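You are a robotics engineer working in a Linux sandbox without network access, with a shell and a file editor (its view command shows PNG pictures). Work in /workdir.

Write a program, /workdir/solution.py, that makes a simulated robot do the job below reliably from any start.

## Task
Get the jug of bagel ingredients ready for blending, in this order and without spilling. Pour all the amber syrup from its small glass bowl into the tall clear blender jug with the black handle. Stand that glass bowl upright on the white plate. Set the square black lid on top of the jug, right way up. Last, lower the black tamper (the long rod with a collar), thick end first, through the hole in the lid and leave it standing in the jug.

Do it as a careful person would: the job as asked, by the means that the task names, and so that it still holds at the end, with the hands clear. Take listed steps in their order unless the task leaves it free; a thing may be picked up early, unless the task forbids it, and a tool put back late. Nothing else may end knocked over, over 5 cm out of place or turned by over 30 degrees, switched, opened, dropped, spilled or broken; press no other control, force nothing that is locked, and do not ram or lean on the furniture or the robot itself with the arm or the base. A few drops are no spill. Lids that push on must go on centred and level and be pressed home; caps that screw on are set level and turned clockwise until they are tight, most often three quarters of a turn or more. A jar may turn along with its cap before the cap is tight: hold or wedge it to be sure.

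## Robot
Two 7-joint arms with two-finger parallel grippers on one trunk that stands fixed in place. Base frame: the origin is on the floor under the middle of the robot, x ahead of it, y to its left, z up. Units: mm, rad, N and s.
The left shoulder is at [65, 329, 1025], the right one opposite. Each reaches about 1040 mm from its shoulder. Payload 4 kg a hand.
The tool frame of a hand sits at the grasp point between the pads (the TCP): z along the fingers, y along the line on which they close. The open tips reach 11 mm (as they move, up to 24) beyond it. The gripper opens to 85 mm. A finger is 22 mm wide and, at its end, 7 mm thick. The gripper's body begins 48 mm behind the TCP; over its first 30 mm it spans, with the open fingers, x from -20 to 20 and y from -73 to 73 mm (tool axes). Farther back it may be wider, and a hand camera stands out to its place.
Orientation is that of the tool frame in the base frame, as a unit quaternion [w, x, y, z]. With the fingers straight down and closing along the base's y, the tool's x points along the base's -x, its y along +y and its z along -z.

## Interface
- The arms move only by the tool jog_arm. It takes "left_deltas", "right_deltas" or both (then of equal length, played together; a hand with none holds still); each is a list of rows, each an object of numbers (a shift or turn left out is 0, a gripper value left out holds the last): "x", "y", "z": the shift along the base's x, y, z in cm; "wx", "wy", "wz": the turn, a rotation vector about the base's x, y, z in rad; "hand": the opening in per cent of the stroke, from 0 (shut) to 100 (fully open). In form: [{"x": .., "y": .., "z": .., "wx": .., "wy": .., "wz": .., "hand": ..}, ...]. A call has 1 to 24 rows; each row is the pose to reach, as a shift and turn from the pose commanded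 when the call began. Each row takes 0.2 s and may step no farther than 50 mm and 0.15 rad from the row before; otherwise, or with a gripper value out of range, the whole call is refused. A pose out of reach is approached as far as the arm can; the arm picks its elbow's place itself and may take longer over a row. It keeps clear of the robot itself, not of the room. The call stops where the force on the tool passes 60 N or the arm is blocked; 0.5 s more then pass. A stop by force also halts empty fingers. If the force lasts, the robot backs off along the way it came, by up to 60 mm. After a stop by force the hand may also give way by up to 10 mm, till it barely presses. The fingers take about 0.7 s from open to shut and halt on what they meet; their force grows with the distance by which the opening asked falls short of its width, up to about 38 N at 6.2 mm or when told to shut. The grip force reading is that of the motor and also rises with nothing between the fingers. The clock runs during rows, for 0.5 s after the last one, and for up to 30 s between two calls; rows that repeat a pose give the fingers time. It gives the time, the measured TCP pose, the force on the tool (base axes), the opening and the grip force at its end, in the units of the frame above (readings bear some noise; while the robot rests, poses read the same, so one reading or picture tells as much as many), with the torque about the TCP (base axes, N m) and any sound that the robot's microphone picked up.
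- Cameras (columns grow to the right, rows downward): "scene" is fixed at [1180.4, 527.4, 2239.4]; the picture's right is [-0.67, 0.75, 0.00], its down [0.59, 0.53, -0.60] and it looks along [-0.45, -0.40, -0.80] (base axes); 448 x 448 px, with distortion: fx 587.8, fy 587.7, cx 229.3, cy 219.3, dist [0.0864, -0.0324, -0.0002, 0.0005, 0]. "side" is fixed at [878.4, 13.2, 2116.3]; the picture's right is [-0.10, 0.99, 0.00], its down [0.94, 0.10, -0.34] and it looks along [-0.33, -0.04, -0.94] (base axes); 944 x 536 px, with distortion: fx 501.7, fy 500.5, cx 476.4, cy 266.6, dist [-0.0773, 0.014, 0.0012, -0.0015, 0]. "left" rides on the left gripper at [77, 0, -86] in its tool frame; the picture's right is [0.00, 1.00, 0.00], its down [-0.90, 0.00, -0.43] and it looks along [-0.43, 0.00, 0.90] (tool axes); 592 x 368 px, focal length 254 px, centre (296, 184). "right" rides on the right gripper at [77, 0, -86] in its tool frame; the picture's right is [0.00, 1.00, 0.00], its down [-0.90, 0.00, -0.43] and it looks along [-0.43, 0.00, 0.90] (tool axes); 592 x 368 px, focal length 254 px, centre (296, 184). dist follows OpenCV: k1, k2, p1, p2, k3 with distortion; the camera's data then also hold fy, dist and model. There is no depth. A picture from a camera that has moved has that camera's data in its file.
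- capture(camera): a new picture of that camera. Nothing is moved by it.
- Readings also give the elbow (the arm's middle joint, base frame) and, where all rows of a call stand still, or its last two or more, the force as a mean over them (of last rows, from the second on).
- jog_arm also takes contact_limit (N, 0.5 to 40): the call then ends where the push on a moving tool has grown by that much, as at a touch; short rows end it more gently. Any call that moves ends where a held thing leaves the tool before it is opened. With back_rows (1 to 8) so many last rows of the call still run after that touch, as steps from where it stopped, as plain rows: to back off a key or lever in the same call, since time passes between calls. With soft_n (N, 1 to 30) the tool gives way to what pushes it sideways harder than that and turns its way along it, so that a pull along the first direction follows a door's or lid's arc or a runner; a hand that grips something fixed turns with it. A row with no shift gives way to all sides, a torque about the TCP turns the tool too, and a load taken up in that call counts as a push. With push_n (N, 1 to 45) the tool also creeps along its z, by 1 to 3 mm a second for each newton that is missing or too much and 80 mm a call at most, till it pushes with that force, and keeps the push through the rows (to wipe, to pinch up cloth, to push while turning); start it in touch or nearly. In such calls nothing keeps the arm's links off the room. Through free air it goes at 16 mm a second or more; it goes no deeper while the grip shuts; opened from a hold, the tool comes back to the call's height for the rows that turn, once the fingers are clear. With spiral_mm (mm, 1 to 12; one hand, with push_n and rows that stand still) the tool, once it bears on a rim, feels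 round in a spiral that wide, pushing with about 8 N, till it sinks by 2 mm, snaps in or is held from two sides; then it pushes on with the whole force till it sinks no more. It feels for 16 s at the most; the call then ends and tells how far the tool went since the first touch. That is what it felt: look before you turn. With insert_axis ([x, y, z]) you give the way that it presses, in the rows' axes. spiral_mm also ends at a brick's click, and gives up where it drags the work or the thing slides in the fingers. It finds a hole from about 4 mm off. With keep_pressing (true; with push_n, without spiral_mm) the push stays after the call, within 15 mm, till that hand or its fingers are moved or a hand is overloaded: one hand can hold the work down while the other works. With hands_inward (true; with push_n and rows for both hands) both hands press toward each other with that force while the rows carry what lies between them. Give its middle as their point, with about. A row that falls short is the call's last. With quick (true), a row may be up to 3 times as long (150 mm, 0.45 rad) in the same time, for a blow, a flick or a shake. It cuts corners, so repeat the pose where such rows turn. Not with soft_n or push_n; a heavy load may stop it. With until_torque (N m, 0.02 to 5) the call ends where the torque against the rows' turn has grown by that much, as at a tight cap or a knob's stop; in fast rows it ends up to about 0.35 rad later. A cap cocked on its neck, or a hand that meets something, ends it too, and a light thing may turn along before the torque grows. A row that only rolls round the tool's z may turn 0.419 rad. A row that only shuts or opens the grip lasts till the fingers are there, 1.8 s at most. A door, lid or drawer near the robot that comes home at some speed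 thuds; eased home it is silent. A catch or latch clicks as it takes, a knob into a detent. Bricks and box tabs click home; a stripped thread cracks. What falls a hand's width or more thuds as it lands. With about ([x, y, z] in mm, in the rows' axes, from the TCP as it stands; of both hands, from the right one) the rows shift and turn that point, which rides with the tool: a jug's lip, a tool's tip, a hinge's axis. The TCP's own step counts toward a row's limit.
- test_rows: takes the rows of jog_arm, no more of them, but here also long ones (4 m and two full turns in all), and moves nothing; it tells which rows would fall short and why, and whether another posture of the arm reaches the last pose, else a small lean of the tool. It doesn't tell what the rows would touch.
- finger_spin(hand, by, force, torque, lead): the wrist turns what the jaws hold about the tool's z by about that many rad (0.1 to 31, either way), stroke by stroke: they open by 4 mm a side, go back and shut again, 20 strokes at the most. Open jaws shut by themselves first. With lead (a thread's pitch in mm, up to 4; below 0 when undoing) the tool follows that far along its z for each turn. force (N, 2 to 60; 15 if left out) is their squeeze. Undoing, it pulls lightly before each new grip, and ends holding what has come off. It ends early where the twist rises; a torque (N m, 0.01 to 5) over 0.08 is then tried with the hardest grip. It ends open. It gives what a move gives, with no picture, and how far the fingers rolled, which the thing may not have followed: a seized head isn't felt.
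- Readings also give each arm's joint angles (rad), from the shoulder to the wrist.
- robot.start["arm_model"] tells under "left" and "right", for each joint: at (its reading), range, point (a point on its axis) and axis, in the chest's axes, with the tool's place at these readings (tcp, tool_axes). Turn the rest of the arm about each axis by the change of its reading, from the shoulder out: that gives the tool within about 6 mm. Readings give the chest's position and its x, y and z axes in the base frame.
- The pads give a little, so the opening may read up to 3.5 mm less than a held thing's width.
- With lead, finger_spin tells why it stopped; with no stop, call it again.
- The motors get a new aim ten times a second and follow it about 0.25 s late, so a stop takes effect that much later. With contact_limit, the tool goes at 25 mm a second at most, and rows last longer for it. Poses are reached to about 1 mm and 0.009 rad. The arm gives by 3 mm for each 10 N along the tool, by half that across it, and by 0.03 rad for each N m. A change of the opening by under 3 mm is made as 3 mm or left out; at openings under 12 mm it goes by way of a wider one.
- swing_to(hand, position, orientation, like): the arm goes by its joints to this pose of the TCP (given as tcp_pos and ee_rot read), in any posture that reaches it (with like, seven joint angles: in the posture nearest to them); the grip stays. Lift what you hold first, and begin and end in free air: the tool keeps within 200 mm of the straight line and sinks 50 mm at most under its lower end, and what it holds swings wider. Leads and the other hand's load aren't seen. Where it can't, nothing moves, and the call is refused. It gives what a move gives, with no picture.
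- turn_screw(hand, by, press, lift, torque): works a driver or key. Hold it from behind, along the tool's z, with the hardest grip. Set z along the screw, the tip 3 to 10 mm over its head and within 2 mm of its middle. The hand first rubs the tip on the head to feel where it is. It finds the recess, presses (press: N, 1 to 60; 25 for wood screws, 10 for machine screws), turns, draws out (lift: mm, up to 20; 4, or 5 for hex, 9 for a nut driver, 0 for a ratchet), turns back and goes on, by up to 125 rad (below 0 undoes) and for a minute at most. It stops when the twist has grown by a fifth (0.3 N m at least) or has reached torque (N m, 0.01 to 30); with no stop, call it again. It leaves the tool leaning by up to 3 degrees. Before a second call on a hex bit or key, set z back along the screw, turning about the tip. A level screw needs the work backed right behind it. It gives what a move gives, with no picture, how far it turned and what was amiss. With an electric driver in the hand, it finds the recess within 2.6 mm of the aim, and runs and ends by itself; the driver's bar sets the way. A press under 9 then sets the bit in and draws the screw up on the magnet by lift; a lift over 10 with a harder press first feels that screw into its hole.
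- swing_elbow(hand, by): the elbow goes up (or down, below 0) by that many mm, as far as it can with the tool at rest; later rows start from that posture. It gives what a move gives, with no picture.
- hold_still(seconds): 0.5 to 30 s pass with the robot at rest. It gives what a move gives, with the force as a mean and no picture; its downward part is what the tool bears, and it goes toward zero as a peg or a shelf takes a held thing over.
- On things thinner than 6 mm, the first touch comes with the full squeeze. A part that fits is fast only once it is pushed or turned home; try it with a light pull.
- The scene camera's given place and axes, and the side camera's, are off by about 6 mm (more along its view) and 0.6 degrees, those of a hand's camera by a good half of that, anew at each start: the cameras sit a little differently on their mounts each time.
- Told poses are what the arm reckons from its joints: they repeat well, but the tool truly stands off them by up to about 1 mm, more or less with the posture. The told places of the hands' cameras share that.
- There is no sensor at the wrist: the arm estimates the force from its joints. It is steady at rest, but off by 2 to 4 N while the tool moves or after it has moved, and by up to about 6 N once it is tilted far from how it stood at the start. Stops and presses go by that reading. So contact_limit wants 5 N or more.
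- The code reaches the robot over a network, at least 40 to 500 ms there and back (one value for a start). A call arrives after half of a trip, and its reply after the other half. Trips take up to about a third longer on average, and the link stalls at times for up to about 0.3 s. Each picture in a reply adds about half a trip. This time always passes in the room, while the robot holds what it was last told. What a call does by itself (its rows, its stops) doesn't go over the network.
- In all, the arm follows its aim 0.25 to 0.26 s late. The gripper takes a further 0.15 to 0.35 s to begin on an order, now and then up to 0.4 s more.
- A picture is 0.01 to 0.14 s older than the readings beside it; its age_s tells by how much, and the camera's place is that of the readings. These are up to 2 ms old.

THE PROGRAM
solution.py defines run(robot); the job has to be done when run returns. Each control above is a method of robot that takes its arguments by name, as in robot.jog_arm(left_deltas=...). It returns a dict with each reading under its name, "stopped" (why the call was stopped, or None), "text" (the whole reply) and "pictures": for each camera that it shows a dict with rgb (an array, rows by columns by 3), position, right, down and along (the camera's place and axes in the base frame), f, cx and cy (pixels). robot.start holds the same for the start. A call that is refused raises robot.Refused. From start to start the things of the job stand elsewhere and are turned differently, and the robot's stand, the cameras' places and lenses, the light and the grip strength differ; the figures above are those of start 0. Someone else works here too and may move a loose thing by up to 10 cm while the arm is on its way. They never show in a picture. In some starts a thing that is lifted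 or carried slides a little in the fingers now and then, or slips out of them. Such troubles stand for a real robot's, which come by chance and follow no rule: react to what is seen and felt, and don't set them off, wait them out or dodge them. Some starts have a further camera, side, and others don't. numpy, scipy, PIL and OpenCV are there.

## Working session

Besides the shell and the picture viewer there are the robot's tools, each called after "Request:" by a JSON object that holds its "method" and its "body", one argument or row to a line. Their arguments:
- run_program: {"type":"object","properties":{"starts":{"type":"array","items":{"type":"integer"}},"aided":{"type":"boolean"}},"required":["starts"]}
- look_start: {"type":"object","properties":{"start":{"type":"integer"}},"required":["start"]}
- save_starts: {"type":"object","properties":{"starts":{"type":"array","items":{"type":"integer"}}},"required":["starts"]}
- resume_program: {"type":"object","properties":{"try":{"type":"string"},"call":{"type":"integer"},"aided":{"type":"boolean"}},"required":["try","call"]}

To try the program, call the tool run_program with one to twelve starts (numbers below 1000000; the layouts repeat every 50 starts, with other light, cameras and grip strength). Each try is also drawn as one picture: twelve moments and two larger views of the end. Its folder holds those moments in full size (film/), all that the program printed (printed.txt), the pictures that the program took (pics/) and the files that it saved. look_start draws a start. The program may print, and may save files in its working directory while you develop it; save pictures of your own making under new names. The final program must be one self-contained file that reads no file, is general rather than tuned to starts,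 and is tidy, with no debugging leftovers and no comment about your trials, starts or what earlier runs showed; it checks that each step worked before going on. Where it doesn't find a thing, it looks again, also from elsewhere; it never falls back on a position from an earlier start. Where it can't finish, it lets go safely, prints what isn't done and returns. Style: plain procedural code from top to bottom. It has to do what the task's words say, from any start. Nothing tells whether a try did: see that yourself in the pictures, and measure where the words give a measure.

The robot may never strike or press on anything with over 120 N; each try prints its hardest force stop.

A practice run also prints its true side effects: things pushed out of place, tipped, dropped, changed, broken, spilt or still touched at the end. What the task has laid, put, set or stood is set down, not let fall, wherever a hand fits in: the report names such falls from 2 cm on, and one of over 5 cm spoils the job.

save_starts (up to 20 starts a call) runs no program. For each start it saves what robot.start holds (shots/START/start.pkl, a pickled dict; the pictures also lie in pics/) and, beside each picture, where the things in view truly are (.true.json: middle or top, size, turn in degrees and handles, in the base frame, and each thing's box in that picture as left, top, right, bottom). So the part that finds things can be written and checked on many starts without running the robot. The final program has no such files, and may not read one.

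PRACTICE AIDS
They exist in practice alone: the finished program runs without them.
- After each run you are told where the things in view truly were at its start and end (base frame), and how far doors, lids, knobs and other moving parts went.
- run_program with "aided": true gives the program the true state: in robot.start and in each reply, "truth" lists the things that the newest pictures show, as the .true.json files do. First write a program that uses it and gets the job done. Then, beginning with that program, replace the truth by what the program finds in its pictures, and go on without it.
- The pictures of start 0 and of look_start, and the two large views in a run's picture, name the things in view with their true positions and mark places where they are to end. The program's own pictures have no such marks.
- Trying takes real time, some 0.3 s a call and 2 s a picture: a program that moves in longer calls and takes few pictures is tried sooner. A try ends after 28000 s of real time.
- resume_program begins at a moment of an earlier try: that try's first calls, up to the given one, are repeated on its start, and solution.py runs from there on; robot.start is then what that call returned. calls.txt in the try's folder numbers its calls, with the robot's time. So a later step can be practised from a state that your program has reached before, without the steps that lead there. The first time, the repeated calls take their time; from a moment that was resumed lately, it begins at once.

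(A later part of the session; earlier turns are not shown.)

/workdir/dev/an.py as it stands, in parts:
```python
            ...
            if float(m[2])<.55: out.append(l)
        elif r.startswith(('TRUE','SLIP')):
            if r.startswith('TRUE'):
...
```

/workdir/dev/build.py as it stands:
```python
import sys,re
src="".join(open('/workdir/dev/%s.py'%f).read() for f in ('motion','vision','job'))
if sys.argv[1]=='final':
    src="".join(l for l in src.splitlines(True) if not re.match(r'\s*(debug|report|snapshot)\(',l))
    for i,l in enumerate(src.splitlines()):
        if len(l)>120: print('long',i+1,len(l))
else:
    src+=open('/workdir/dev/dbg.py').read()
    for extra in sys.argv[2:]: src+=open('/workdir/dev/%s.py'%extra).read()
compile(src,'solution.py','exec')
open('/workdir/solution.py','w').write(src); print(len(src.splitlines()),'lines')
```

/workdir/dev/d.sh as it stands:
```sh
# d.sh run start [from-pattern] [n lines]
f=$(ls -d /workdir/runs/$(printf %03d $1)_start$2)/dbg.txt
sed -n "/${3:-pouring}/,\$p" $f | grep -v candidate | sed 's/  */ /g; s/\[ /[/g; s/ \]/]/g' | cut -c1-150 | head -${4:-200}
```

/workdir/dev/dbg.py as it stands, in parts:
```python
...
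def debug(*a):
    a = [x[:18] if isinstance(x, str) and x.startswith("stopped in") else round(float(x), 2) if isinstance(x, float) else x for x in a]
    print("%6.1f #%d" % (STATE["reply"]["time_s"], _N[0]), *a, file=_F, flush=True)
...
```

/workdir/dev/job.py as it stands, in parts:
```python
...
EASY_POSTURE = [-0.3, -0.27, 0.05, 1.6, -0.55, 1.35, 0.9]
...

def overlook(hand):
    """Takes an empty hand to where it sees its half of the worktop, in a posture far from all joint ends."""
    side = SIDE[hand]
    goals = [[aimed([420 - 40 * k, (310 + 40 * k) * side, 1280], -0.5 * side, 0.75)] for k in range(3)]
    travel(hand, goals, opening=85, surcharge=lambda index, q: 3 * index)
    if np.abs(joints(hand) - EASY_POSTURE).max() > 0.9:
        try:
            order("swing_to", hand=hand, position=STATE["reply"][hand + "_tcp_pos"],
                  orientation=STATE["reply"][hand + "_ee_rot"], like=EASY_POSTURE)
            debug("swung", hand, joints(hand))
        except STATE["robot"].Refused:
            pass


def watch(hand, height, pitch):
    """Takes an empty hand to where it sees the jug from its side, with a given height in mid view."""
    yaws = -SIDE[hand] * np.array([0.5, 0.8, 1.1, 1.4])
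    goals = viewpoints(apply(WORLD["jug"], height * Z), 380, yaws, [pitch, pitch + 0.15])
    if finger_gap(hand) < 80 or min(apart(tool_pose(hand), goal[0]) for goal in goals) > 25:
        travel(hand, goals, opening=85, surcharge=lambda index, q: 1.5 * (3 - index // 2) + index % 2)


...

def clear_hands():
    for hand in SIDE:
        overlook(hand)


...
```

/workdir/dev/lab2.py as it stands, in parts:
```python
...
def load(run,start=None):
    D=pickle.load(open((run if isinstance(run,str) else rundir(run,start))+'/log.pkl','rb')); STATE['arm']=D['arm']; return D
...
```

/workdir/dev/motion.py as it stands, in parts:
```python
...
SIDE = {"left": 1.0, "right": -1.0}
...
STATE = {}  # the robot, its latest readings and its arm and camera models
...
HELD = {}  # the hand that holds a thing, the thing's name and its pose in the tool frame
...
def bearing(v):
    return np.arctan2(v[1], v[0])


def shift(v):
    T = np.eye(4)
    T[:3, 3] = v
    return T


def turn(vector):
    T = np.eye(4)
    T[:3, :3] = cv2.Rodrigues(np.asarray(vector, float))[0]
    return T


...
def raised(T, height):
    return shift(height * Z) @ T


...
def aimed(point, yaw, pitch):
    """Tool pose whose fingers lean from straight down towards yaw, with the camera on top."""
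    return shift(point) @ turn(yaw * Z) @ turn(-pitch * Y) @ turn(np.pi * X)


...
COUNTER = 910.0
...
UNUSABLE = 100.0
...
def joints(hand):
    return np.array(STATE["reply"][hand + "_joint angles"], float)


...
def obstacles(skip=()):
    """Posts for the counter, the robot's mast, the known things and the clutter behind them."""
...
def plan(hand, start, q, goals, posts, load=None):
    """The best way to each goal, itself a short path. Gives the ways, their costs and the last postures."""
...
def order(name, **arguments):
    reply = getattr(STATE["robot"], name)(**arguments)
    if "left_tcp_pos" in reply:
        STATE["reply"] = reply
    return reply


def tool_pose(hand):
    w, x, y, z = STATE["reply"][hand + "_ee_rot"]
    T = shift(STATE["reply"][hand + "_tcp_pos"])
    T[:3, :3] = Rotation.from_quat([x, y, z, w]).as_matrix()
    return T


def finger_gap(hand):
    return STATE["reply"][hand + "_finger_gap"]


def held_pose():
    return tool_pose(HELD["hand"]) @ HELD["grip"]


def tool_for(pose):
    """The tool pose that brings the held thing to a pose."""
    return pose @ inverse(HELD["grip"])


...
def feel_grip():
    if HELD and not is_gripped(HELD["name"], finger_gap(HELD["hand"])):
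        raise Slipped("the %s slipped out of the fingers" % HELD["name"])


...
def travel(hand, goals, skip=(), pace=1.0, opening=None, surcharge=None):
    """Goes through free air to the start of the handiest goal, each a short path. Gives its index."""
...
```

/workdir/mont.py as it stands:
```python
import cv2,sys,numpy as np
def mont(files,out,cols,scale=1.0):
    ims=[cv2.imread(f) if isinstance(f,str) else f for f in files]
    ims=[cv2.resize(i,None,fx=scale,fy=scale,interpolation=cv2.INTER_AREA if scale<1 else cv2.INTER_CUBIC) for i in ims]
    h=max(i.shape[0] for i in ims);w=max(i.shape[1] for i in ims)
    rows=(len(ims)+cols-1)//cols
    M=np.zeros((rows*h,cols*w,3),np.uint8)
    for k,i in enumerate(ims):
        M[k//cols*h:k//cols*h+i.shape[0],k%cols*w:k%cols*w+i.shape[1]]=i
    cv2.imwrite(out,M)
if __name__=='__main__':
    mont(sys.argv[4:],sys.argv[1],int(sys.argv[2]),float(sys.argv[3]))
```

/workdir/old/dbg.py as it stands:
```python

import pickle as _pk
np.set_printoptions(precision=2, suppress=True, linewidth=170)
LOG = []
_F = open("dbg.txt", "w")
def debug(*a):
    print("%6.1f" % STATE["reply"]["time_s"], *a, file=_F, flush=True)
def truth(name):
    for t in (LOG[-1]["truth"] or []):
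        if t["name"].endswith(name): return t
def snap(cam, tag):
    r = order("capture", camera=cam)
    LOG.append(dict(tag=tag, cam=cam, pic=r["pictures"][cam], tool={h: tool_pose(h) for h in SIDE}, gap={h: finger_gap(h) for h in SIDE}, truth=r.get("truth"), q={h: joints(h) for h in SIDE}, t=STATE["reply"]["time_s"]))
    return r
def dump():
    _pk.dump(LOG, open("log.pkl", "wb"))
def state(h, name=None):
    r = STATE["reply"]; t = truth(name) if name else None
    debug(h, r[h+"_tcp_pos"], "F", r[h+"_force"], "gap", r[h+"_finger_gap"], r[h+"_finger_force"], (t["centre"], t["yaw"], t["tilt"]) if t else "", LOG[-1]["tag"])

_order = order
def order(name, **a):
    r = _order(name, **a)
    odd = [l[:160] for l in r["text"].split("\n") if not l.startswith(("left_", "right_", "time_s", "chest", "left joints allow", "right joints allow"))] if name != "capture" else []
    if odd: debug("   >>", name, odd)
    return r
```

Request:
{"method": "run_program", "body": {
  "starts": [21,22,23,24,25,26,27,28,29,30,31,32],
  "aided": true
}}

```text
start 21: the program ran to its end; ended at 261 s after 111 calls; force stops 0; side effects: none; picture: runs/019_start21/film.png
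truly, at the start (base frame, mm): glass syrup bowl middle [571.0, 267.0, 935.0], turned 114.0 degrees; blender jug middle [617.0, 52.0, 1055.0], turned 157.0 degrees; side plate middle [880.0, 220.0, 920.0], turned -90.0 degrees; blender lid middle [690.0, -272.0, 942.0], turned -1.0 degrees; blender tamper middle [855.0, -157.0, 944.0], turned -142.0 degrees
truly, at the end (base frame, mm): glass syrup bowl middle [879.0, 217.0, 941.0], turned 105.0 degrees; blender jug middle [617.0, 53.0, 1055.0], turned 157.0 degrees; side plate middle [880.0, 220.0, 920.0], turned -90.0 degrees; blender lid middle [595.0, 41.0, 1212.0], turned 66.0 degrees; blender tamper middle [594.0, 42.0, 1201.0], turned -10.0 degrees
truly, parts that move: baking unit top drawer slides from 0 (shut) to 380 (open) mm: 0 at the start, 0 to 0 on the way, 0 at the end; bowl cupboard drawer slides from 0 (shut) to 380 (open) mm: 0 at the start, 0 to 0 on the way, 0 at the end; kitchen scale tare button slides from 0 (shut) to 2 (open) mm: -0 at the start, -0 to -0 on the way, -0 at the end
Done.

start 22: the program ran to its end; ended at 228 s after 109 calls; force stops 0; side effects: none; picture: runs/019_start22/film.png
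truly, at the start (base frame, mm): glass syrup bowl middle [553.0, 252.0, 935.0], turned -161.0 degrees; blender jug middle [552.0, -70.0, 1055.0], turned -77.0 degrees; side plate middle [830.0, 170.0, 920.0], turned -90.0 degrees; blender lid middle [589.0, -317.0, 942.0], turned 121.0 degrees; blender tamper middle [805.0, -207.0, 944.0], turned -142.0 degrees
truly, at the end (base frame, mm): glass syrup bowl middle [831.0, 169.0, 941.0], turned -140.0 degrees; blender jug middle [553.0, -71.0, 1055.0], turned -77.0 degrees; side plate middle [830.0, 170.0, 920.0], turned -90.0 degrees; blender lid middle [575.0, -81.0, 1212.0], turned -168.0 degrees; blender tamper middle [575.0, -85.0, 1202.0], turned -23.0 degrees
truly, parts that move: baking unit top drawer slides from 0 (shut) to 380 (open) mm: 0 at the start, 0 to 0 on the way, 0 at the end; kitchen scale tare button slides from 0 (shut) to 2 (open) mm: -0 at the start, -0 to -0 on the way, -0 at the end
Done.

start 23: the program ran to its end; ended at 236 s after 116 calls; force stops 0; side effects: none; picture: runs/019_start23/film.png
truly, at the start (base frame, mm): glass syrup bowl middle [565.0, 109.0, 935.0], turned -52.0 degrees; blender jug middle [561.0, -77.0, 1055.0], turned -11.0 degrees; side plate middle [830.0, 170.0, 920.0], turned -90.0 degrees; blender lid middle [584.0, -295.0, 942.0], turned -60.0 degrees; blender tamper middle [805.0, -207.0, 944.0], turned -142.0 degrees
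truly, at the end (base frame, mm): glass syrup bowl middle [830.0, 168.0, 941.0], turned -30.0 degrees; blender jug middle [562.0, -77.0, 1055.0], turned -11.0 degrees; side plate middle [830.0, 170.0, 920.0], turned -90.0 degrees; blender lid middle [580.0, -65.0, 1212.0], turned -11.0 degrees; blender tamper middle [582.0, -64.0, 1201.0], turned -18.0 degrees
truly, parts that move: baking unit top drawer slides from 0 (shut) to 380 (open) mm: 0 at the start, 0 to 0 on the way, 0 at the end; kitchen scale tare button slides from 0 (shut) to 2 (open) mm: -0 at the start, -0 to -0 on the way, -0 at the end
Done.

start 24: the program ran to its end; ended at 271 s after 108 calls; force stops 0; side effects: none; picture: runs/019_start24/film.png
truly, at the start (base frame, mm): glass syrup bowl middle [543.0, 250.0, 935.0], turned -2.0 degrees; blender jug middle [563.0, -37.0, 1055.0], turned -122.0 degrees; side plate middle [830.0, 170.0, 920.0], turned -90.0 degrees; blender lid middle [644.0, -396.0, 942.0], turned 178.0 degrees; blender tamper middle [805.0, -207.0, 944.0], turned -142.0 degrees
truly, at the end (base frame, mm): glass syrup bowl middle [831.0, 168.0, 941.0], turned 19.0 degrees; blender jug middle [563.0, -37.0, 1055.0], turned -122.0 degrees; side plate middle [830.0, 170.0, 920.0], turned -90.0 degrees; blender lid middle [568.0, -59.0, 1211.0], turned -122.0 degrees; blender tamper middle [568.0, -62.0, 1201.0], turned -16.0 degrees
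truly, parts that move: baking unit top drawer slides from 0 (shut) to 380 (open) mm: 0 at the start, 0 to 0 on the way, 0 at the end; kitchen scale tare button slides from 0 (shut) to 2 (open) mm: -0 at the start, -0 to -0 on the way, -0 at the end
Done.

start 25: the program ran to its end; ended at 259 s after 107 calls; force stops 0; side effects: none; picture: runs/019_start25/film.png
truly, at the start (base frame, mm): glass syrup bowl middle [473.0, 342.0, 935.0], turned -106.0 degrees; blender jug middle [524.0, -29.0, 1055.0], turned -61.0 degrees; side plate middle [780.0, 170.0, 920.0], turned -90.0 degrees; blender lid middle [590.0, -336.0, 942.0], turned 170.0 degrees; blender tamper middle [755.0, -207.0, 944.0], turned -142.0 degrees
truly, at the end (base frame, mm): glass syrup bowl middle [781.0, 169.0, 941.0], turned -105.0 degrees; blender jug middle [524.0, -29.0, 1055.0], turned -61.0 degrees; side plate middle [780.0, 170.0, 920.0], turned -90.0 degrees; blender lid middle [549.0, -33.0, 1212.0], turned -152.0 degrees; blender tamper middle [549.0, -34.0, 1202.0], turned -16.0 degrees
truly, parts that move: baking unit top drawer slides from 0 (shut) to 380 (open) mm: 0 at the start, 0 to 0 on the way, 0 at the end; kitchen scale tare button slides from 0 (shut) to 2 (open) mm: -0 at the start, -0 to -0 on the way, -0 at the end
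Done.

start 26: the program ran to its end; ended at 245 s after 109 calls; force stops 0; side effects: none; picture: runs/019_start26/film.png
truly, at the start (base frame, mm): glass syrup bowl middle [522.0, 259.0, 935.0], turned 155.0 degrees; blender jug middle [529.0, -135.0, 1055.0], turned -27.0 degrees; side plate middle [780.0, 120.0, 920.0], turned -90.0 degrees; blender lid middle [597.0, -442.0, 942.0], turned -90.0 degrees; blender tamper middle [755.0, -257.0, 944.0], turned -142.0 degrees
truly, at the end (base frame, mm): glass syrup bowl middle [782.0, 117.0, 941.0], turned 154.0 degrees; blender jug middle [525.0, -131.0, 1055.0], turned -31.0 degrees; side plate middle [780.0, 120.0, 920.0], turned -90.0 degrees; blender lid middle [551.0, -128.0, 1212.0], turned 58.0 degrees; blender tamper middle [552.0, -128.0, 1201.0], turned -66.0 degrees
truly, parts that move: baking unit top drawer slides from 0 (shut) to 380 (open) mm: 0 at the start, 0 to 0 on the way, 0 at the end; kitchen scale tare button slides from 0 (shut) to 2 (open) mm: -0 at the start, -0 to -0 on the way, -0 at the end; bowl cupboard drawer slides from 0 (shut) to 380 (open) mm: 0 at the start, 0 to 0 on the way, 0 at the end
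Done.

start 27: the program ran to its end; ended at 269 s after 113 calls; force stops 0; side effects: none; picture: runs/019_start27/film.png
truly, at the start (base frame, mm): glass syrup bowl middle [542.0, 367.0, 935.0], turned 63.0 degrees; blender jug middle [544.0, -33.0, 1055.0], turned 57.0 degrees; side plate middle [780.0, 220.0, 920.0], turned -90.0 degrees; blender lid middle [534.0, -336.0, 942.0], turned -131.0 degrees; blender tamper middle [755.0, -157.0, 944.0], turned -142.0 degrees
truly, at the end (base frame, mm): glass syrup bowl middle [782.0, 218.0, 941.0], turned 43.0 degrees; blender jug middle [544.0, -33.0, 1055.0], turned 57.0 degrees; side plate middle [780.0, 220.0, 920.0], turned -90.0 degrees; blender lid middle [537.0, -5.0, 1211.0], turned -124.0 degrees; blender tamper middle [538.0, -9.0, 1201.0], turned -13.0 degrees
truly, parts that move: kitchen scale tare button slides from 0 (shut) to 2 (open) mm: -0 at the start, -0 to -0 on the way, -0 at the end; baking unit top drawer slides from 0 (shut) to 380 (open) mm: 0 at the start, 0 to 0 on the way, 0 at the end; bowl cupboard drawer slides from 0 (shut) to 380 (open) mm: 0 at the start, 0 to 0 on the way, 0 at the end
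Done.

start 28: the program ran to its end; ended at 222 s after 104 calls; force stops 0; side effects: none; picture: runs/019_start28/film.png
truly, at the start (base frame, mm): glass syrup bowl middle [498.0, 347.0, 935.0], turned -112.0 degrees; blender jug middle [579.0, 60.0, 1055.0], turned 67.0 degrees; side plate middle [780.0, 320.0, 920.0], turned -90.0 degrees; blender lid middle [553.0, -204.0, 942.0], turned 11.0 degrees; blender tamper middle [755.0, -57.0, 944.0], turned -142.0 degrees; kitchen scale tare button middle [724.0, -475.0, 929.0], slid to -0.0 (shut 0.0, open 2.0)
truly, at the end (base frame, mm): glass syrup bowl middle [782.0, 319.0, 941.0], turned -99.0 degrees; blender jug middle [579.0, 60.0, 1055.0], turned 67.0 degrees; side plate middle [780.0, 320.0, 920.0], turned -90.0 degrees; blender lid middle [572.0, 81.0, 1212.0], turned 66.0 degrees; blender tamper middle [572.0, 85.0, 1201.0], turned 11.0 degrees
truly, parts that move: kitchen scale tare button slides from 0 (shut) to 2 (open) mm: -0 at the start, -0 to -0 on the way, -0 at the end; baking unit top drawer slides from 0 (shut) to 380 (open) mm: 0 at the start, 0 to 0 on the way, 0 at the end
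Done.

start 29: the program ran to its end; ended at 225 s after 106 calls; force stops 0; side effects: none; picture: runs/019_start29/film.png
truly, at the start (base frame, mm): glass syrup bowl middle [720.0, 370.0, 935.0], turned 83.0 degrees; blender jug middle [547.0, -21.0, 1055.0], turned -95.0 degrees; side plate middle [830.0, 170.0, 920.0], turned -90.0 degrees; blender lid middle [588.0, -350.0, 942.0], turned 109.0 degrees; blender tamper middle [805.0, -207.0, 944.0], turned -142.0 degrees
truly, at the end (base frame, mm): glass syrup bowl middle [831.0, 168.0, 941.0], turned 73.0 degrees; blender jug middle [546.0, -21.0, 1055.0], turned -95.0 degrees; side plate middle [830.0, 170.0, 920.0], turned -90.0 degrees; blender lid middle [565.0, -38.0, 1212.0], turned 174.0 degrees; blender tamper middle [563.0, -42.0, 1201.0], turned -31.0 degrees
truly, parts that move: baking unit top drawer slides from 0 (shut) to 380 (open) mm: 0 at the start, 0 to 0 on the way, 0 at the end; kitchen scale tare button slides from 0 (shut) to 2 (open) mm: -0 at the start, -0 to -0 on the way, -0 at the end
Done.

start 30: the program ran to its end; ended at 243 s after 106 calls; force stops 0; side effects: none; picture: runs/019_start30/film.png
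truly, at the start (base frame, mm): glass syrup bowl middle [549.0, 104.0, 935.0], turned -148.0 degrees; blender jug middle [561.0, -126.0, 1055.0], turned 70.0 degrees; side plate middle [780.0, 120.0, 920.0], turned -90.0 degrees; blender lid middle [560.0, -345.0, 942.0], turned -4.0 degrees; blender tamper middle [755.0, -257.0, 944.0], turned -142.0 degrees
truly, at the end (base frame, mm): glass syrup bowl middle [778.0, 117.0, 941.0], turned -149.0 degrees; blender jug middle [561.0, -126.0, 1055.0], turned 70.0 degrees; side plate middle [780.0, 120.0, 920.0], turned -90.0 degrees; blender lid middle [548.0, -105.0, 1212.0], turned -21.0 degrees; blender tamper middle [550.0, -105.0, 1201.0], turned -25.0 degrees
truly, parts that move: baking unit top drawer slides from 0 (shut) to 380 (open) mm: 0 at the start, 0 to 0 on the way, 0 at the end; bowl cupboard drawer slides from 0 (shut) to 380 (open) mm: 0 at the start, 0 to 0 on the way, 0 at the end; kitchen scale tare button slides from 0 (shut) to 2 (open) mm: -0 at the start, -0 to -0 on the way, -0 at the end
Done.

start 31: the program ran to its end; ended at 244 s after 113 calls; force stops 0; side effects: none; picture: runs/019_start31/film.png
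truly, at the start (base frame, mm): glass syrup bowl middle [588.0, 121.0, 935.0], turned -1.0 degrees; blender jug middle [623.0, -27.0, 1055.0], turned 176.0 degrees; side plate middle [880.0, 220.0, 920.0], turned -90.0 degrees; blender lid middle [680.0, -308.0, 942.0], turned 54.0 degrees; blender tamper middle [855.0, -157.0, 944.0], turned -142.0 degrees
truly, at the end (base frame, mm): glass syrup bowl middle [884.0, 220.0, 941.0], turned 40.0 degrees; blender jug middle [623.0, -27.0, 1055.0], turned 176.0 degrees; side plate middle [880.0, 220.0, 920.0], turned -90.0 degrees; blender lid middle [602.0, -46.0, 1214.0], turned -4.0 degrees; blender tamper middle [603.0, -46.0, 1203.0], turned -17.0 degrees
truly, parts that move: baking unit top drawer slides from 0 (shut) to 380 (open) mm: 0 at the start, 0 to 0 on the way, 0 at the end; kitchen scale tare button slides from 0 (shut) to 2 (open) mm: -0 at the start, -0 to -0 on the way, -0 at the end; bowl cupboard drawer slides from 0 (shut) to 380 (open) mm: 0 at the start, 0 to 0 on the way, 0 at the end
Done.

start 32: the program ran to its end; ended at 242 s after 106 calls; force stops 0; side effects: none; picture: runs/019_start32/film.png
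truly, at the start (base frame, mm): glass syrup bowl middle [652.0, 410.0, 935.0], turned 180.0 degrees; blender jug middle [598.0, 30.0, 1055.0], turned 7.0 degrees; side plate middle [880.0, 220.0, 920.0], turned -90.0 degrees; blender lid middle [691.0, -271.0, 942.0], turned 73.0 degrees; blender tamper middle [855.0, -157.0, 944.0], turned -142.0 degrees
truly, at the end (base frame, mm): glass syrup bowl middle [882.0, 219.0, 941.0], turned 169.0 degrees; blender jug middle [599.0, 30.0, 1055.0], turned 7.0 degrees; side plate middle [880.0, 220.0, 920.0], turned -90.0 degrees; blender lid middle [613.0, 47.0, 1212.0], turned 6.0 degrees; blender tamper middle [615.0, 49.0, 1201.0], turned -11.0 degrees
truly, parts that move: baking unit top drawer slides from 0 (shut) to 380 (open) mm: 0 at the start, 0 to 0 on the way, 0 at the end; kitchen scale tare button slides from 0 (shut) to 2 (open) mm: -0 at the start, -0 to -0 on the way, -0 at the end
Done.
```

```bash
cd /workdir; python dev/an.py 19
```

```text
019_start21 ju 0.86/2.2 li 0.60/1.6 ta 0.84/4.8 bo 0.75/1.4 pl 0.82/1.6 7.5/37 26.1/37 28.5/37
019_start22 ju 0.85/2.9 li 0.02/3.7 ta 0.75/6.1 bo 0.79/1.8 pl 0.80/1.6 7.6/35 26.4/35 28.8/35
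      130.2 #50 TRUE MOVE lid [589.0, -317.0, 942.0] [654.0, -314.0, 942.0] 124.0 0
      130.2 #51 lid [588. -317. 942.] 0.02 [21] e[-69.1 -3.2 -0.] t0/0 y-9.3
      194.4 #93 off [11.35 2.43 41.56] [0.63 -2.53 0.04]
019_start23 ju 0.85/2.5 li 0.24/3.3 ta 0.72/5.4 bo 0.74/2.1 pl 0.75/2.2 6.9/30 27.6/23 28.8/30
      140.6 #54 TRUE MOVE lid [584.0, -295.0, 942.0] [606.0, -356.0, 942.0] -59.0 0
      140.6 #55 lid [578. -307. 942.] 0.24 [21] e[-27.7 48.7 0.] t0/0 y2.9
      160.3 #69 off [2.73 0.86 36.41] [-0.66 -3.96 -0.21]
019_start24 ju 0.43/1.4 li 0.60/1.9 ta 0.78/3.0 bo 0.78/1.6 pl 0.80/1.6 8.1/37 26.7/30 28.8/37
      24.5 #12 jug [609. -409. 1055.] 0.43 [3, 7] e[45.9 -371.8 -0.5] t0/0 y19.5
019_start25 ju 0.86/1.5 li 0.88/1.1 ta 0.73/8.7 bo 0.79/3.2 pl 0.82/2.0 7.6/34 26.2/33 28.9/33
      216.4 #90 off [18.46 -4.6 40.92] [-1.03 -3.82 -0.18]
019_start26 ju 0.86/1.4 li 0.55/2.2 ta 0.70/4.8 bo 0.80/2.2 pl 0.62/3.4 7.5/24 27.6/23 28.5/24
019_start27 ju 0.84/1.7 li 0.00/1.9 ta 0.71/2.3 bo 0.81/2.1 pl 0.83/1.7 7.7/38 26.4/32 28.8/38
      148.6 #52 TRUE MOVE lid [534.0, -336.0, 942.0] [566.0, -393.0, 942.0] -136.0 0
      148.6 #53 lid [534. -337. 942.] 0.00 [21] e[-32.4 56.3 0.] t0/0 y5.5
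019_start28 ju 0.66/1.6 li 0.70/1.4 ta 0.66/7.6 bo 0.72/2.4 pl 0.85/1.3 7.1/34 26.4/33 28.8/33
      191.8 #89 off [15.07 -4.43 44.49] [-0.89 -3.03 0.19]
019_start29 ju 0.86/1.3 li 0.76/2.2 ta 0.76/3.5 bo 0.83/2.2 pl 0.75/2.1 7.5/43 26.0/40 28.8/43
019_start30 ju 0.68/2.0 li 0.70/2.9 ta 0.73/3.5 bo 0.72/1.5 pl 0.85/2.5 8.0/38 26.4/33 28.8/38
019_start31 ju 0.73/2.6 li 0.00/1.5 ta 0.83/4.6 bo 0.73/1.4 pl 0.75/2.7 8.2/37 25.8/36 28.6/37
      140.6 #54 TRUE MOVE lid [680.0, -308.0, 942.0] [701.0, -373.0, 942.0] 55.0 0
      140.6 #55 TRUE MOVE lid [701.0, -373.0, 942.0] [704.0, -383.0, 942.0] 55.0 0
      140.6 #55 lid [680. -309. 942.] 0.00 [21] e[-24.1 74.1 0.] t0/0 y-1.4
019_start32 ju 0.75/1.4 li 0.90/2.0 ta 0.89/3.0 bo 0.80/3.1 pl 0.78/3.2 7.6/32 26.4/31 28.4/32
```

```bash
cd /workdir; bash dev/d.sh 19 26 "pouring" 120 | grep -vE "bowl|plate"; python - <<'E'
import pickle
D=pickle.load(open('/workdir/runs/019_start26/log.pkl','rb'))
last=None
for i,l in enumerate(D['log']):
    t=l['truth'].get('jug')
    if t and (t['centre'],t['yaw'])!=last:
        last=(t['centre'],t['yaw']); print(i,l['n'],l['reply']['time_s'],last,t['tilt'])
E
```

```text
 31.4 #14 == pouring the syrup
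 31.4 #14 travel right 2 4.6 7 8 [373.29 -313.27 1228.12]
 42.1 #15 travel left 2 2.0 9 10 [446.47 314.66 1041.97]
 54.7 #25 jug [528. -134. 1055.] 0.91 [11] e[-1.1 0.7 -0.5] t0/0 y-0.2
 54.7 #25 travel left 2 9.4 8 11 [509.47 -135.83 1284.59]
 63.4 #29 jug [528. -134. 1055.] 0.92 [13] e[-1.1 0.8 -0.5] t0/0 y-0.2
 66.5 #31 jug [528. -134. 1055.] 0.91 [14] e[-1.1 0.7 -0.5] t0/0 y-0.2
 111.5 #37 travel left 0 4.9 21 32 [744.85 110. 1067.43]
 117.4 #39 syrup left 0.0
 117.4 #39 travel left 0 3.3 21 32 [742.04 108.81 1069.22]
 126.7 #46 >> jog_arm ['stopped in row 12 (lef: the force on the tool changed by as much as']
 128.0 #47 short left stopped in row 12 [4.73 -0.49 -6.13]
 128.0 #47 lowered 0.22 [-1.8, 1.3, 0.8]
 132.0 #50 == setting the lid on the jug
 132.0 #50 travel left 6 1.1 8 8 [507.91 127.14 1268.12]
 135.0 #51 travel right 6 12.7 8 12 [637.71 -393.68 1066.3]
 141.4 #53 lid [596. -441. 942.] 0.96 [20] e[-1.4 1.4 -0.] t0/0 y0.1
 143.2 #55 lid [596. -441. 942.] 0.96 [21] e[-1.2 1.3 -0.] t0/0 y0.1
 149.4 #58 gripped lid 27.6 23.6
 151.4 #60 lid [595. -441. 1003.] 0.97 [22] e[0.1 1.4 0.7] t2/0 y-0.9
 151.4 #61 jug [529. -135. 1055.] 0.87 [23] e[-0.2 -0.2 -0.5] t0/0 y-0.3
 151.4 #61 travel right 2 7.2 2 4 [512.88 -108.64 1283.1]
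 161.3 #65 lid [553. -127. 1259.] 0.94 [24, 25] e[-1.1 -0.4 1.7] t1/2 y0.4
 161.3 #65 jug [529. -135. 1055.] 0.88 [24, 25] e[-0.2 -0.2 -0.5] t0/0 y-0.3
 161.3 #65 off [0.32 -0.49 42.73] [-0.67 -0.15 0.73]
 163.5 #68 lid [552. -127. 1239.] 0.97 [26, 27] e[-1.8 -0.5 1.1] t1/2 y-0.1
 163.5 #68 jug [529. -135. 1055.] 0.88 [26, 27] e[-0.2 -0.1 -0.5] t0/0 y-0.4
 163.5 #68 off [0.05 1.1 23.11] [1.1 -0.31 0.21]
 168.1 #70 >> jog_arm ['stopped in row 13 (rig: the force on the tool changed by as much as']
 169.4 #71 short right stopped in row 13 [4.45 0.71 -9.85]
 169.4 #71 lowered 2.4 [1.2, -4.4, 4.2]
 171.1 #72 >> jog_arm ['stopped in row 5 (righ: the force on the tool changed by as much as']
 172.3 #73 short right stopped in row 5 ( [4.48 0.2 -9.05]
 172.3 #73 lowered 1.91 [-0.1, -4.6, 3.3]
 174.1 #74 TRUE MOVE lid [554.0, -128.0, 1217.0] [554.0, -130.0, 1212.0] 62.0 3
 176.3 #77 lid [553. -130. 1212.] 0.96 [28, 29] e[-0.9 -0.2 -0.1] t3/3 y-0.4
 176.3 #77 lid seat [-1.28 -0.05 -4.08] [2.84 -1.41 -0.97]
 176.3 #77 == lowering the tamper through the lid
 176.3 #77 travel left 6 0.4 7 8 [506.12 142.29 1304.81]
 178.4 #78 travel right 3 3.7 3 8 [698.05 -364.76 1041.74]
 183.6 #80 tamper [754. -254. 944.] 0.88 [30] e[-0.7 2.5 0.] t83/83
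 185.5 #82 tamper [754. -255. 944.] 0.95 [31] e[-0.9 2.1 0.] t83/83
 191.9 #85 gripped tamper 28.5 24.3
 193.9 #87 tamper [755. -255. 1003.] 0.98 [32] e[0. 0.8 -0.5] t82/83
 195.8 #88 travel right 33 2.1 36 36 [640.69 -399.94 1383.27]
 203.1 #91 tamper [641. -402. 1308.] 0.70 [33] e[-3.2 3.4 -1.3] t2/4
 203.1 #92 lid [553. -132. 1212.] 0.55 [34] e[-0.6 -2. -0.1] t3/3 y-0.5
 203.1 #92 travel right 0 2.5 5 5 [555.82 -133.03 1506.19]
 208.1 #95 tamper [556. -134. 1431.] 0.91 [35, 36] e[-0.6 -0. -1.] t1/1
 208.1 #95 lid [554. -132. 1212.] 0.57 [35, 36] e[-0.5 -2.1 -0.1] t3/3 y-0.6
 208.1 #95 off [6.42 -2.05 39.68] [-0.42 -1.36 0.29]
 210.5 #98 tamper [554. -133. 1403.] 0.91 [37, 38] e[-0.9 -0.8 -0.7] t0/0
 210.5 #98 lid [553. -132. 1212.] 0.55 [37, 38] e[-0.6 -2. -0.1] t3/3 y-0.4
 210.5 #98 off [0.79 -0.85 11.92] [-0.18 -0.1 0.38]
 222.9 #101 >> jog_arm ['stopped in row 24 (rig: the force on the tool changed by as much as']
 224.2 #102 short right stopped in row 24 [4.69 0.07 -2.74]
 224.2 #102 lowered -3.07 [1.0, -3.5, 1.3]
 228.4 #106 tamper [553. -131. 1200.] 0.97 [39, 40] e[0.3 -2.3 -1.1] t2/3
 228.4 #106 tamper seat [0.04 -0.56 -0.54] 2.26
 228.4 #106 == drawing the hands well back
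 228.4 #106 travel left 0 1.3 3 3 [420. 310. 1280.]
 231.9 #107 travel right 0 9.0 2 3 [420. -310. 1280.]
 245.4 #109 TRUE MOVE jug [529.0, -135.0, 1055.0] [525.0, -131.0, 1055.0] -31.0 0
 245.4 #109 swung right [-0.26 -0.28 0.11 1.6 -0.54 1.32 0.89]
 245.4 #109 end, cpu 17
1 2 3.7 ([529.0, -135.0, 1055.0], -27.0) 0
```

```bash
cd /workdir; tail -6 runs/019_start26/calls.txt | cut -c1-300; ls runs/019_start26/film; grep -h "swung" runs/01[789]*/dbg.txt | awk '{print $2,$4}' | sort | uniq -c | sort -k1 -n -r | head -30; cat dev/lab2.py; cat dev/mk.sh; cat dev/mock.py
```

```text
104 228.4 s jog_arm
105 228.6 s capture
106 228.8 s capture
107 231.9 s jog_arm
108 236.6 s jog_arm
109 245.4 s swing_to
00_0s.png
01_13s.png
02_31s.png
03_48s.png
04_66s.png
05_78s.png
06_118s.png
07_132s.png
08_161s.png
09_184s.png
10_223s.png
11_245s.png
      7 #6 left
      7 #13 right
      6 #109 right
      4 #106 right
      4 #104 left
      3 #113 right
      3 #110 right
      2 #111 right
      2 #108 right
      2 #106 left
      1 #116 right
      1 #114 right
      1 #112 right
      1 #112 left
      1 #110 left
      1 #109 left
      1 #107 right
      1 #107 left
      1 #105 right
      1 #105 left
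import sys,pickle,glob,os,json,time
sys.path.insert(0,'/workdir')
from mont import mont
VERB=False
def debug(*a):
    if VERB: print(*a)
def report(*a): pass
def snapshot(*a): pass
for f in ('motion','vision','job'): exec(open('/workdir/dev/%s.py'%f).read())
np.set_printoptions(precision=2,suppress=True,linewidth=170)
CENTRE={"jug":[25,0,144.5],"lid":[0,0,32],"bowl":[0,0,25],"plate":[0,0,10],"tamper":[0,0,147.5]}
def rundir(run,start=None): return sorted(glob.glob('/workdir/runs/%03d_start%s'%(run,'*' if start is None else start)))[0]
def load(run,start=None):
    D=pickle.load(open((run if isinstance(run,str) else rundir(run,start))+'/log.pkl','rb')); STATE['arm']=D['arm']; return D
def restore(e):
    STATE['poured']=e.get('poured',False); STATE['reply']=e['reply']; STATE['mount']=e['mount']; WORLD.clear(); WORLD.update(e['world']); HELD.clear(); HELD.update(e['held'])
def getview(D,i):
    e=D['log'][i]; STATE['arm']=D['arm']; restore(e)
    STATE['mount']=D['log'][-1]['mount']
    v=make_view(e['cam'],e['pic']); v['truth']=e['truth']; v['index']=i; return v
def overlay(view,pose,shape,sc=2,crop=True,reach=2.5,pad=20):
    im=view['rgb'][...,::-1].copy(); im[view['free']==0]=im[view['free']==0]*0.7+np.array([60,0,0])
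    im=cv2.resize(im,None,fx=sc,fy=sc,interpolation=cv2.INTER_CUBIC)
    P,N,off,noise=measure(view,pose,shape,reach); px=project(view,apply(pose,P))
    for p,o,s in zip(px,off,noise):
        cv2.circle(im,tuple(np.rint((p+.5)*sc-.5).astype(int)),1,(0,255,0) if abs(o)<2.5*s else (0,0,255),-1)
    if not len(px): return cv2.resize(im,None,fx=crop/im.shape[1],fy=crop/im.shape[1],interpolation=cv2.INTER_AREA)
    if crop and len(px):
        lo=np.maximum((px.min(0)-pad)*sc,0).astype(int); hi=((px.max(0)+pad)*sc).astype(int); im=im[lo[1]:hi[1],lo[0]:hi[0]]
        f=crop/max(im.shape[:2]) if crop is not True else 1
        im=cv2.resize(im,None,fx=f,fy=f,interpolation=cv2.INTER_AREA)
    return im
def showrep(D,r,crop=400,sc=3):
    out=[]
    V=[getview(D,i) for i in r['views']]; restore(r)
    for v in V:
        im=overlay(hide_others(v,r['name'],r['pose']),r['pose'],shape_of(r['name']),sc,crop)
        cv2.putText(im,'%d %s %.2f'%(v['index'],r['name'],r['share']),(3,14),0,.5,(0,0,255),1); out.append(im)
    return out
def terr(name,pose,t):
    e=apply(pose,CENTRE[name])-t['centre']; y=(np.degrees(bearing(pose[:3,0]))+135*(name=='jug')-t['yaw']+90)%180-90 if name in('jug','lid') else 0
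    return e,np.degrees(tilt_of(pose)),t['tilt'],y
export OMP_NUM_THREADS=1 OPENBLAS_NUM_THREADS=1; (python dev/mock.py "range(0,160,2)" > /tmp/o1 2>&1 & python dev/mock.py "range(1,160,2)" > /tmp/o2 2>&1; wait); cat /tmp/o1 /tmp/o2 | paste - - | sed 's/  */ /g; s/ 2 2 1 2 2 1//; s/Not done: //; s/, .*(/ (/' | cut -c1-150 | awk '!/Done.*margin 0.[2-9]/ && !/Done.*margin 0.1[0-9]/'; grep -c Done /tmp/o1 /tmp/o2
import sys,pickle,glob,json,time
def debug(*a):
    if VERB: print(*a)
    if a[0]=='travel': COSTS.append(a[3])
    if a[0]=='short': COSTS.append(-1)
def report(*a): pass
def snapshot(*a): pass
for f in ('motion','vision','job'): exec(open('/workdir/dev/%s.py'%f).read())
np.set_printoptions(precision=2,suppress=True,linewidth=170)
src=open('/workdir/old/lab_v2.py').read(); exec(src[src.index('def truth_poses'):src.index('def shot')])
class Robot:
    class Refused(Exception): pass
    def __init__(s,i):
        s.start=pickle.load(open(f'/workdir/shots/{i}/start.pkl','rb')); s.r={k:v for k,v in s.start.items() if k!='pictures'}; s.r['stopped']=None; s.t=0; s.margin=9
    def hold_still(s,seconds): return dict(s.r)
    def jog_arm(s,contact_limit=None,**a):
        for k,rows in a.items():
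            h=k.split('_')[0]; T0=tool_pose(h); q=joints(h)[None]; assert len(rows)<=24; prev=T0
            for r in rows:
                T=turn([r.get(c,0) for c in('wx','wy','wz')])@T0; T[:3,3]=T0[:3,3]+[10*r.get(c,0) for c in 'xyz']
                assert np.linalg.norm(T[:3,3]-prev[:3,3])<=50 and np.linalg.norm(turn_vector(T@inverse(prev)))<=0.15; prev=T
                q,miss=solve(h,q,T[None],4); s.t+=0.2
                lo,hi=STATE['arm'][h]['range'].T; m=np.minimum(q-lo,hi-q)[0]; s.margin=min(s.margin,m.min()); s.at=(len(COSTS)-6,int(m.argmin()+1)) if m.min()==s.margin else s.at
                if 'hand' in r: s.r[h+'_finger_gap']=r['hand']*0.85 or 30
            T=forward(h,q)[0][0]; x,y,z,w=Rotation.from_matrix(T[:3,:3]).as_quat()
            s.r.update({h+'_tcp_pos':T[:3,3],h+'_ee_rot':[w,x,y,z],h+'_joint angles':q[0]})
        return dict(s.r)
    def swing_to(s,hand,position,orientation,like):
        T=shift(position); w,x,y,z=orientation; T[:3,:3]=Rotation.from_quat([x,y,z,w]).as_matrix()
        q,_=solve(hand,np.array(like)[None],T[None],12); s.r.update({hand+'_tcp_pos':position,hand+'_ee_rot':orientation,hand+'_joint angles':q[0]}); return dict(s.r)
def look(c): return {}
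def make_view(*a): return {}
def remounted(*a): return {}
def fit_mount(v): return np.zeros(6),999
def find(n,v=None): WORLD[n]=TRUE[n]
def best_fit(n,v,g,*a): return g[0],1.0
def syrup_left(v): return 0
VERB=len(sys.argv)>3
_plan=plan
def plan(hand,start,q,goals,posts,load=None):
    w,c,qq=_plan(hand,start,q,goals,posts,load)
    if VERB and c.min()>=100 and len(goals)!=4:
        lo,hi=STATE['arm'][hand]['range'].T; others,orad=arm_balls(OTHER[hand],joints(OTHER[hand])[None])
        print({n:T[:3,3] for n,T in WORLD.items()},start[:3,3])
        for way,goal,cc in zip(w,goals,c):
            p=q[None]; o=[]
            for k,T in enumerate([*way,*goal[1:]]):
                p,miss=solve(hand,p,T[None],4); ce,ra=arm_balls(hand,p,load); m=np.minimum(p-lo,hi-p)[0]
                g=[room_left(ce,ra,posts[j:j+1])[0] for j in range(len(posts))]; b=(np.linalg.norm(ce[:,4:,None]-others[0,4:],axis=-1)-orad[4:]-ra[4:,None]).min()-30
                if miss>4 or min(g)<6 or b<6 or m.min()<0.03: o.append('%d:%s'%(k,'j%d'%(m.argmin()+1) if m.min()<0.03 else 'miss' if miss>4 else 'arm' if b<6 else 'post%d(%.0f)'%(np.argmin(g),min(g))))
            print('  ',round(cc),o[:7])
    return w,c,qq
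for i in eval(sys.argv[1]):
    th=[]
    for f in glob.glob(f'/workdir/shots/{i%40}/pics/*.true.json'): th+=json.load(open(f))['things']
    TRUE=truth_poses(th); COSTS=[]; rng=np.random.default_rng(i)
    TRUE['tamper']=shift(apply(TRUE['tamper'],147.5*Z)*[1,1,0]+910*Z)@turn(-1.55*Z)@SHAPES['tamper']['rest']
    TRUE['bowl']=shift(TRUE['bowl'][:3,3])
    if i>=40:
        TRUE['jug']=TRUE['jug']@turn(rng.uniform(0,7)*Z); TRUE['lid']=TRUE['lid']@turn(rng.uniform(0,7)*Z)
    if i>=80:
        while True:
            n=rng.choice(list(TRUE)); T=shift(rng.uniform(50,100)*heading(rng.uniform(0,7)))@TRUE[n]
            R={'jug':105,'lid':90,'bowl':45,'plate':100,'tamper':60}; c=lambda m,T: apply(T,[0,0,205*(m=='tamper')])[:2]
            if c(n,T)[0]>TRUE['plate'][0,3]-310 and all(np.linalg.norm(c(n,T)-c(m,TRUE[m]))>R[n]+R[m] for m in TRUE if m!=n): break
        TRUE[n]=T; print('(%s)'%n,end='')
    r=Robot(i%40); t=time.time(); print(i,end=' '); run(r); print('   %.0fs sim %.0f margin %.2f@%s'%(time.time()-t,r.t,r.margin,'%d:j%d'%r.at),' '.join('%.0f'%c for c in COSTS),flush=True)
```

View /workdir/runs/019_start26/film.png

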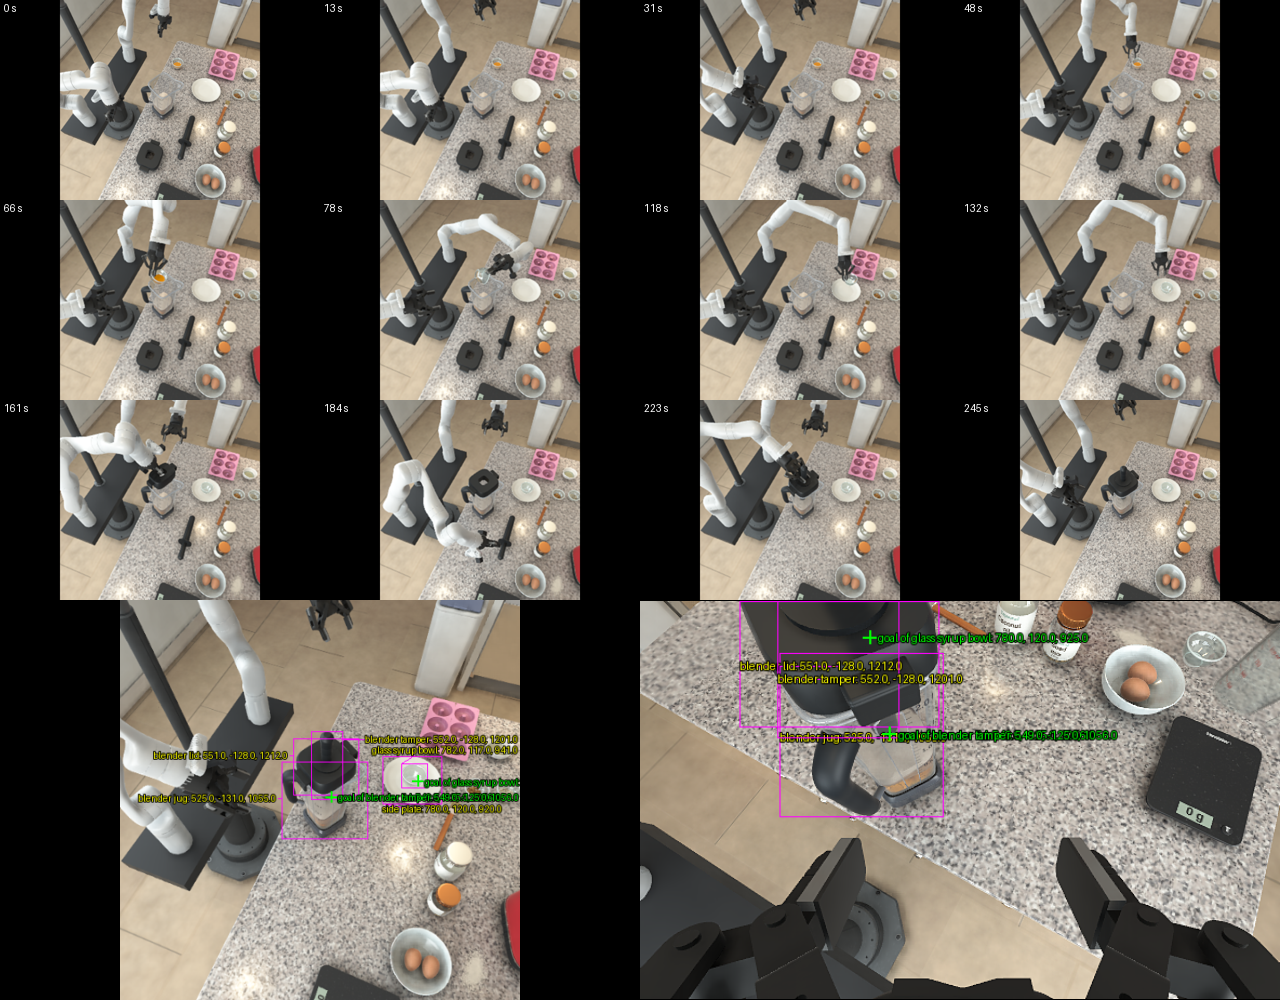

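```bash
cd /workdir; python - <<'E'
p='dev/job.py'; s=open(p).read()
old=s[s.index('def overlook'):s.index('def watch')]
new='''def draw_back(hand):
    """Takes an empty hand high up and out to the side, far from all things."""
    side = SIDE[hand]
    travel(hand, [[aimed([340, 520 * side, 1380], -0.3 * side, pitch)] for pitch in (0.75, 0.95, 1.15)], opening=85)


def overlook(hand):
    """Takes an empty hand to where it sees its half of the worktop, in a posture far from all joint ends."""
    side = SIDE[hand]
    goals = [[aimed([420 - 40 * k, (310 + 40 * k) * side, 1280], -0.5 * side, 0.75)] for k in range(3)]
    _, cost, q = plan(hand, tool_pose(hand), joints(hand), goals[:1], obstacles())
    if cost[0] >= UNUSABLE or np.abs(q[0] - EASY_POSTURE).max() > 0.9:
        draw_back(hand)
        try:
            order("swing_to", hand=hand, position=STATE["reply"][hand + "_tcp_pos"],
                  orientation=STATE["reply"][hand + "_ee_rot"], like=EASY_POSTURE)
            debug("swung", hand, joints(hand))
        except STATE["robot"].Refused:
            pass
    travel(hand, goals, opening=85, surcharge=lambda index, q: 3 * index)
    debug("overlook", hand, joints(hand))


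'''
s=s.replace(old,new)
s=s.replace('''def clear_hands():
    for hand in SIDE:
        overlook(hand)''','''def clear_hands():
    for hand in SIDE:
        draw_back(hand)''')
open(p,'w').write(s)
E
python - <<'E'
import json,glob
for f in glob.glob('/workdir/shots/0/pics/*scene*.true.json'):
    d=json.load(open(f)); print(d.keys())
    for t in d['things']: print({k:v for k,v in t.items() if k not in('box',)})
E
bash dev/mk.sh
```

```text
dict_keys(['time_s', 'things'])
{'name': 'glass syrup bowl', 'centre': [618.0, 162.0, 935.0], 'size': [84.0, 84.0, 50.0], 'yaw': 173.0, 'tilt': 0, 'foot_top_z': [910.0, 960.0]}
{'name': 'blender jug', 'centre': [601.0, -29.0, 1055.0], 'size': [164.0, 164.0, 289.0], 'yaw': 143.0, 'tilt': 0, 'foot_top_z': [910.0, 1199.0], 'handles': [[683.0, -18.0, 1080.0]]}
{'name': 'side plate', 'centre': [830.0, 170.0, 920.0], 'size': [200.0, 197.0, 20.0], 'yaw': -90.0, 'tilt': 0, 'foot_top_z': [910.0, 930.0]}
{'name': 'blender lid', 'centre': [675.0, -261.0, 942.0], 'size': [174.0, 128.0, 64.0], 'yaw': -91.0, 'tilt': 0, 'foot_top_z': [910.0, 974.0]}
{'name': 'blender tamper', 'centre': [805.0, -207.0, 944.0], 'size': [80.0, 80.0, 295.0], 'yaw': -142.0, 'tilt': 83, 'foot_top_z': [881.0, 1007.0]}
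38 Done.	 5s sim 124 margin 0.04@10:j1 3 2 9 7 3 1 11 6 0 4 6 2 2 3
11 Done.	 6s sim 127 margin 0.06@15:j6 2 2 1 1 2 2 1 1 5 2 10 5 3 1 12 7 0 5 2 3 3 2
39 Done.	 5s sim 123 margin 0.04@8:j6 2 2 10 7 3 1 19 15 0 5 2 3 2 2
(tamper)91 Done.	 5s sim 127 margin 0.06@15:j6 2 2 1 1 2 2 1 1 5 2 10 5 3 1 12 7 0 4 9 2 3 3
(lid)139 Done.	 5s sim 124 margin 0.06@13:j1 3 2 11 5 3 1 10 7 0 3 3 2 6 2
(plate)143 Done.	 5s sim 127 margin 0.05@15:j6 2 2 1 1 2 2 1 1 4 2 10 5 3 1 12 7 0 4 2 2 3 3
(tamper)151 Done.	 6s sim 128 margin 0.00@12:j4 2 2 1 1 2 2 1 1 3 2 10 6 3 1 8 6 0 3 -1 3 2 3 1
/tmp/o1:80
/tmp/o2:80
```

```bash
cd /workdir; cat > dev/mkx4.py <<'E'
# mkx4.py start:scenario ... -> dev/x4.py (fault injection, dev only)
import sys,json,glob
table={}
for a in sys.argv[1:]:
    s,sc=a.split(':')
    for f in glob.glob('/workdir/shots/%d/pics/*.true.json'%(int(s)%50)):
        for t in json.load(open(f))['things']:
            if t['name']=='glass syrup bowl': table[tuple(t['centre'][:2])]=sc
open('/workdir/dev/x4.py','w').write('''
_TABLE=%r
_SC=[None]
_follow,_run2=follow,run
def _drop(hand,wide=55):
    debug("INJECT",_SC[0],held_pose()[:3,3]); _SC[0]=None
    order("jog_arm",**{hand+"_deltas":[{"hand":min(100,finger_gap(hand)/0.85+wide)}]*6})
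    order("jog_arm",**{hand+"_deltas":[{"hand":0}]*5})
    debug("  gap",finger_gap(hand))
    feel_grip()
def follow(hand,poses,pace=1.0,opening=None,**o):
    sc=_SC[0]; n=HELD.get("name"); poses=list(poses)
    if sc and n and HELD["hand"]==hand:
        end=poses[-1]@HELD["grip"]; now=held_pose(); lifting=len(poses)==3 and end[2,3]>now[2,3]+50
        if lifting and sc in ("A","B","C") and n=={"A":"lid","B":"tamper","C":"bowl"}[sc]:
            _follow(hand,[raised(tool_pose(hand),{"A":55,"B":45,"C":24}[sc])],0.3); _drop(hand,20 if sc=="C" else 55)
        if sc=="D" and n=="bowl" and STATE["poured"] and end[2,3]<COUNTER+30: _drop(hand,20)
        if sc=="E" and n=="lid" and "contact_limit" in o: _follow(hand,[raised(tool_pose(hand),18)],0.3); _drop(hand,25)
        if sc=="F" and n=="tamper" and "contact_limit" in o and now[2,3]>1100: _follow(hand,[raised(tool_pose(hand),-120)],0.2); _drop(hand)
        if sc=="G" and n=="tamper" and len(poses)>10:
            _follow(hand,poses[:6],pace); _drop(hand)
        if sc=="I" and n=="lid" and len(poses)>10:
            _follow(hand,poses[:7],pace); _drop(hand,30)
        if sc=="J" and n=="bowl" and STATE["poured"] and len(poses)>10 and now[2,3]>1150:
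            _follow(hand,[shift([0,190*SIDE[hand],0])@tool_pose(hand)],0.5)
            _follow(hand,[tool_for(shift([*held_pose()[:2,3],COUNTER+30])@turn(bearing(held_pose()[:3,0])*Z))],0.5); _drop(hand,20)
    return _follow(hand,poses,pace,opening,**o)
def run(robot):
    for t in robot.start["truth"]:
        if t["name"]=="glass syrup bowl": _SC[0]=_TABLE.get(tuple(t["centre"][:2]))
    _run2(robot)
'''%table)
print(table)
E
python dev/mkx4.py 33:A 34:B 35:C 36:D 37:E 38:F 39:G 1:I 5:J; python dev/build.py dev x4; sed -i "s/r.startswith(('TRUE','SLIP'))/r.startswith(('TRUE','SLIP','INJ'))/" dev/an.py
```

```text
{(709.0, 407.0): 'A', (541.0, 355.0): 'B', (554.0, 281.0): 'C', (559.0, 298.0): 'D', (632.0, 257.0): 'E', (691.0, 316.0): 'F', (467.0, 252.0): 'G', (728.0, 382.0): 'I', (536.0, 267.0): 'J'}
1431 lines
```

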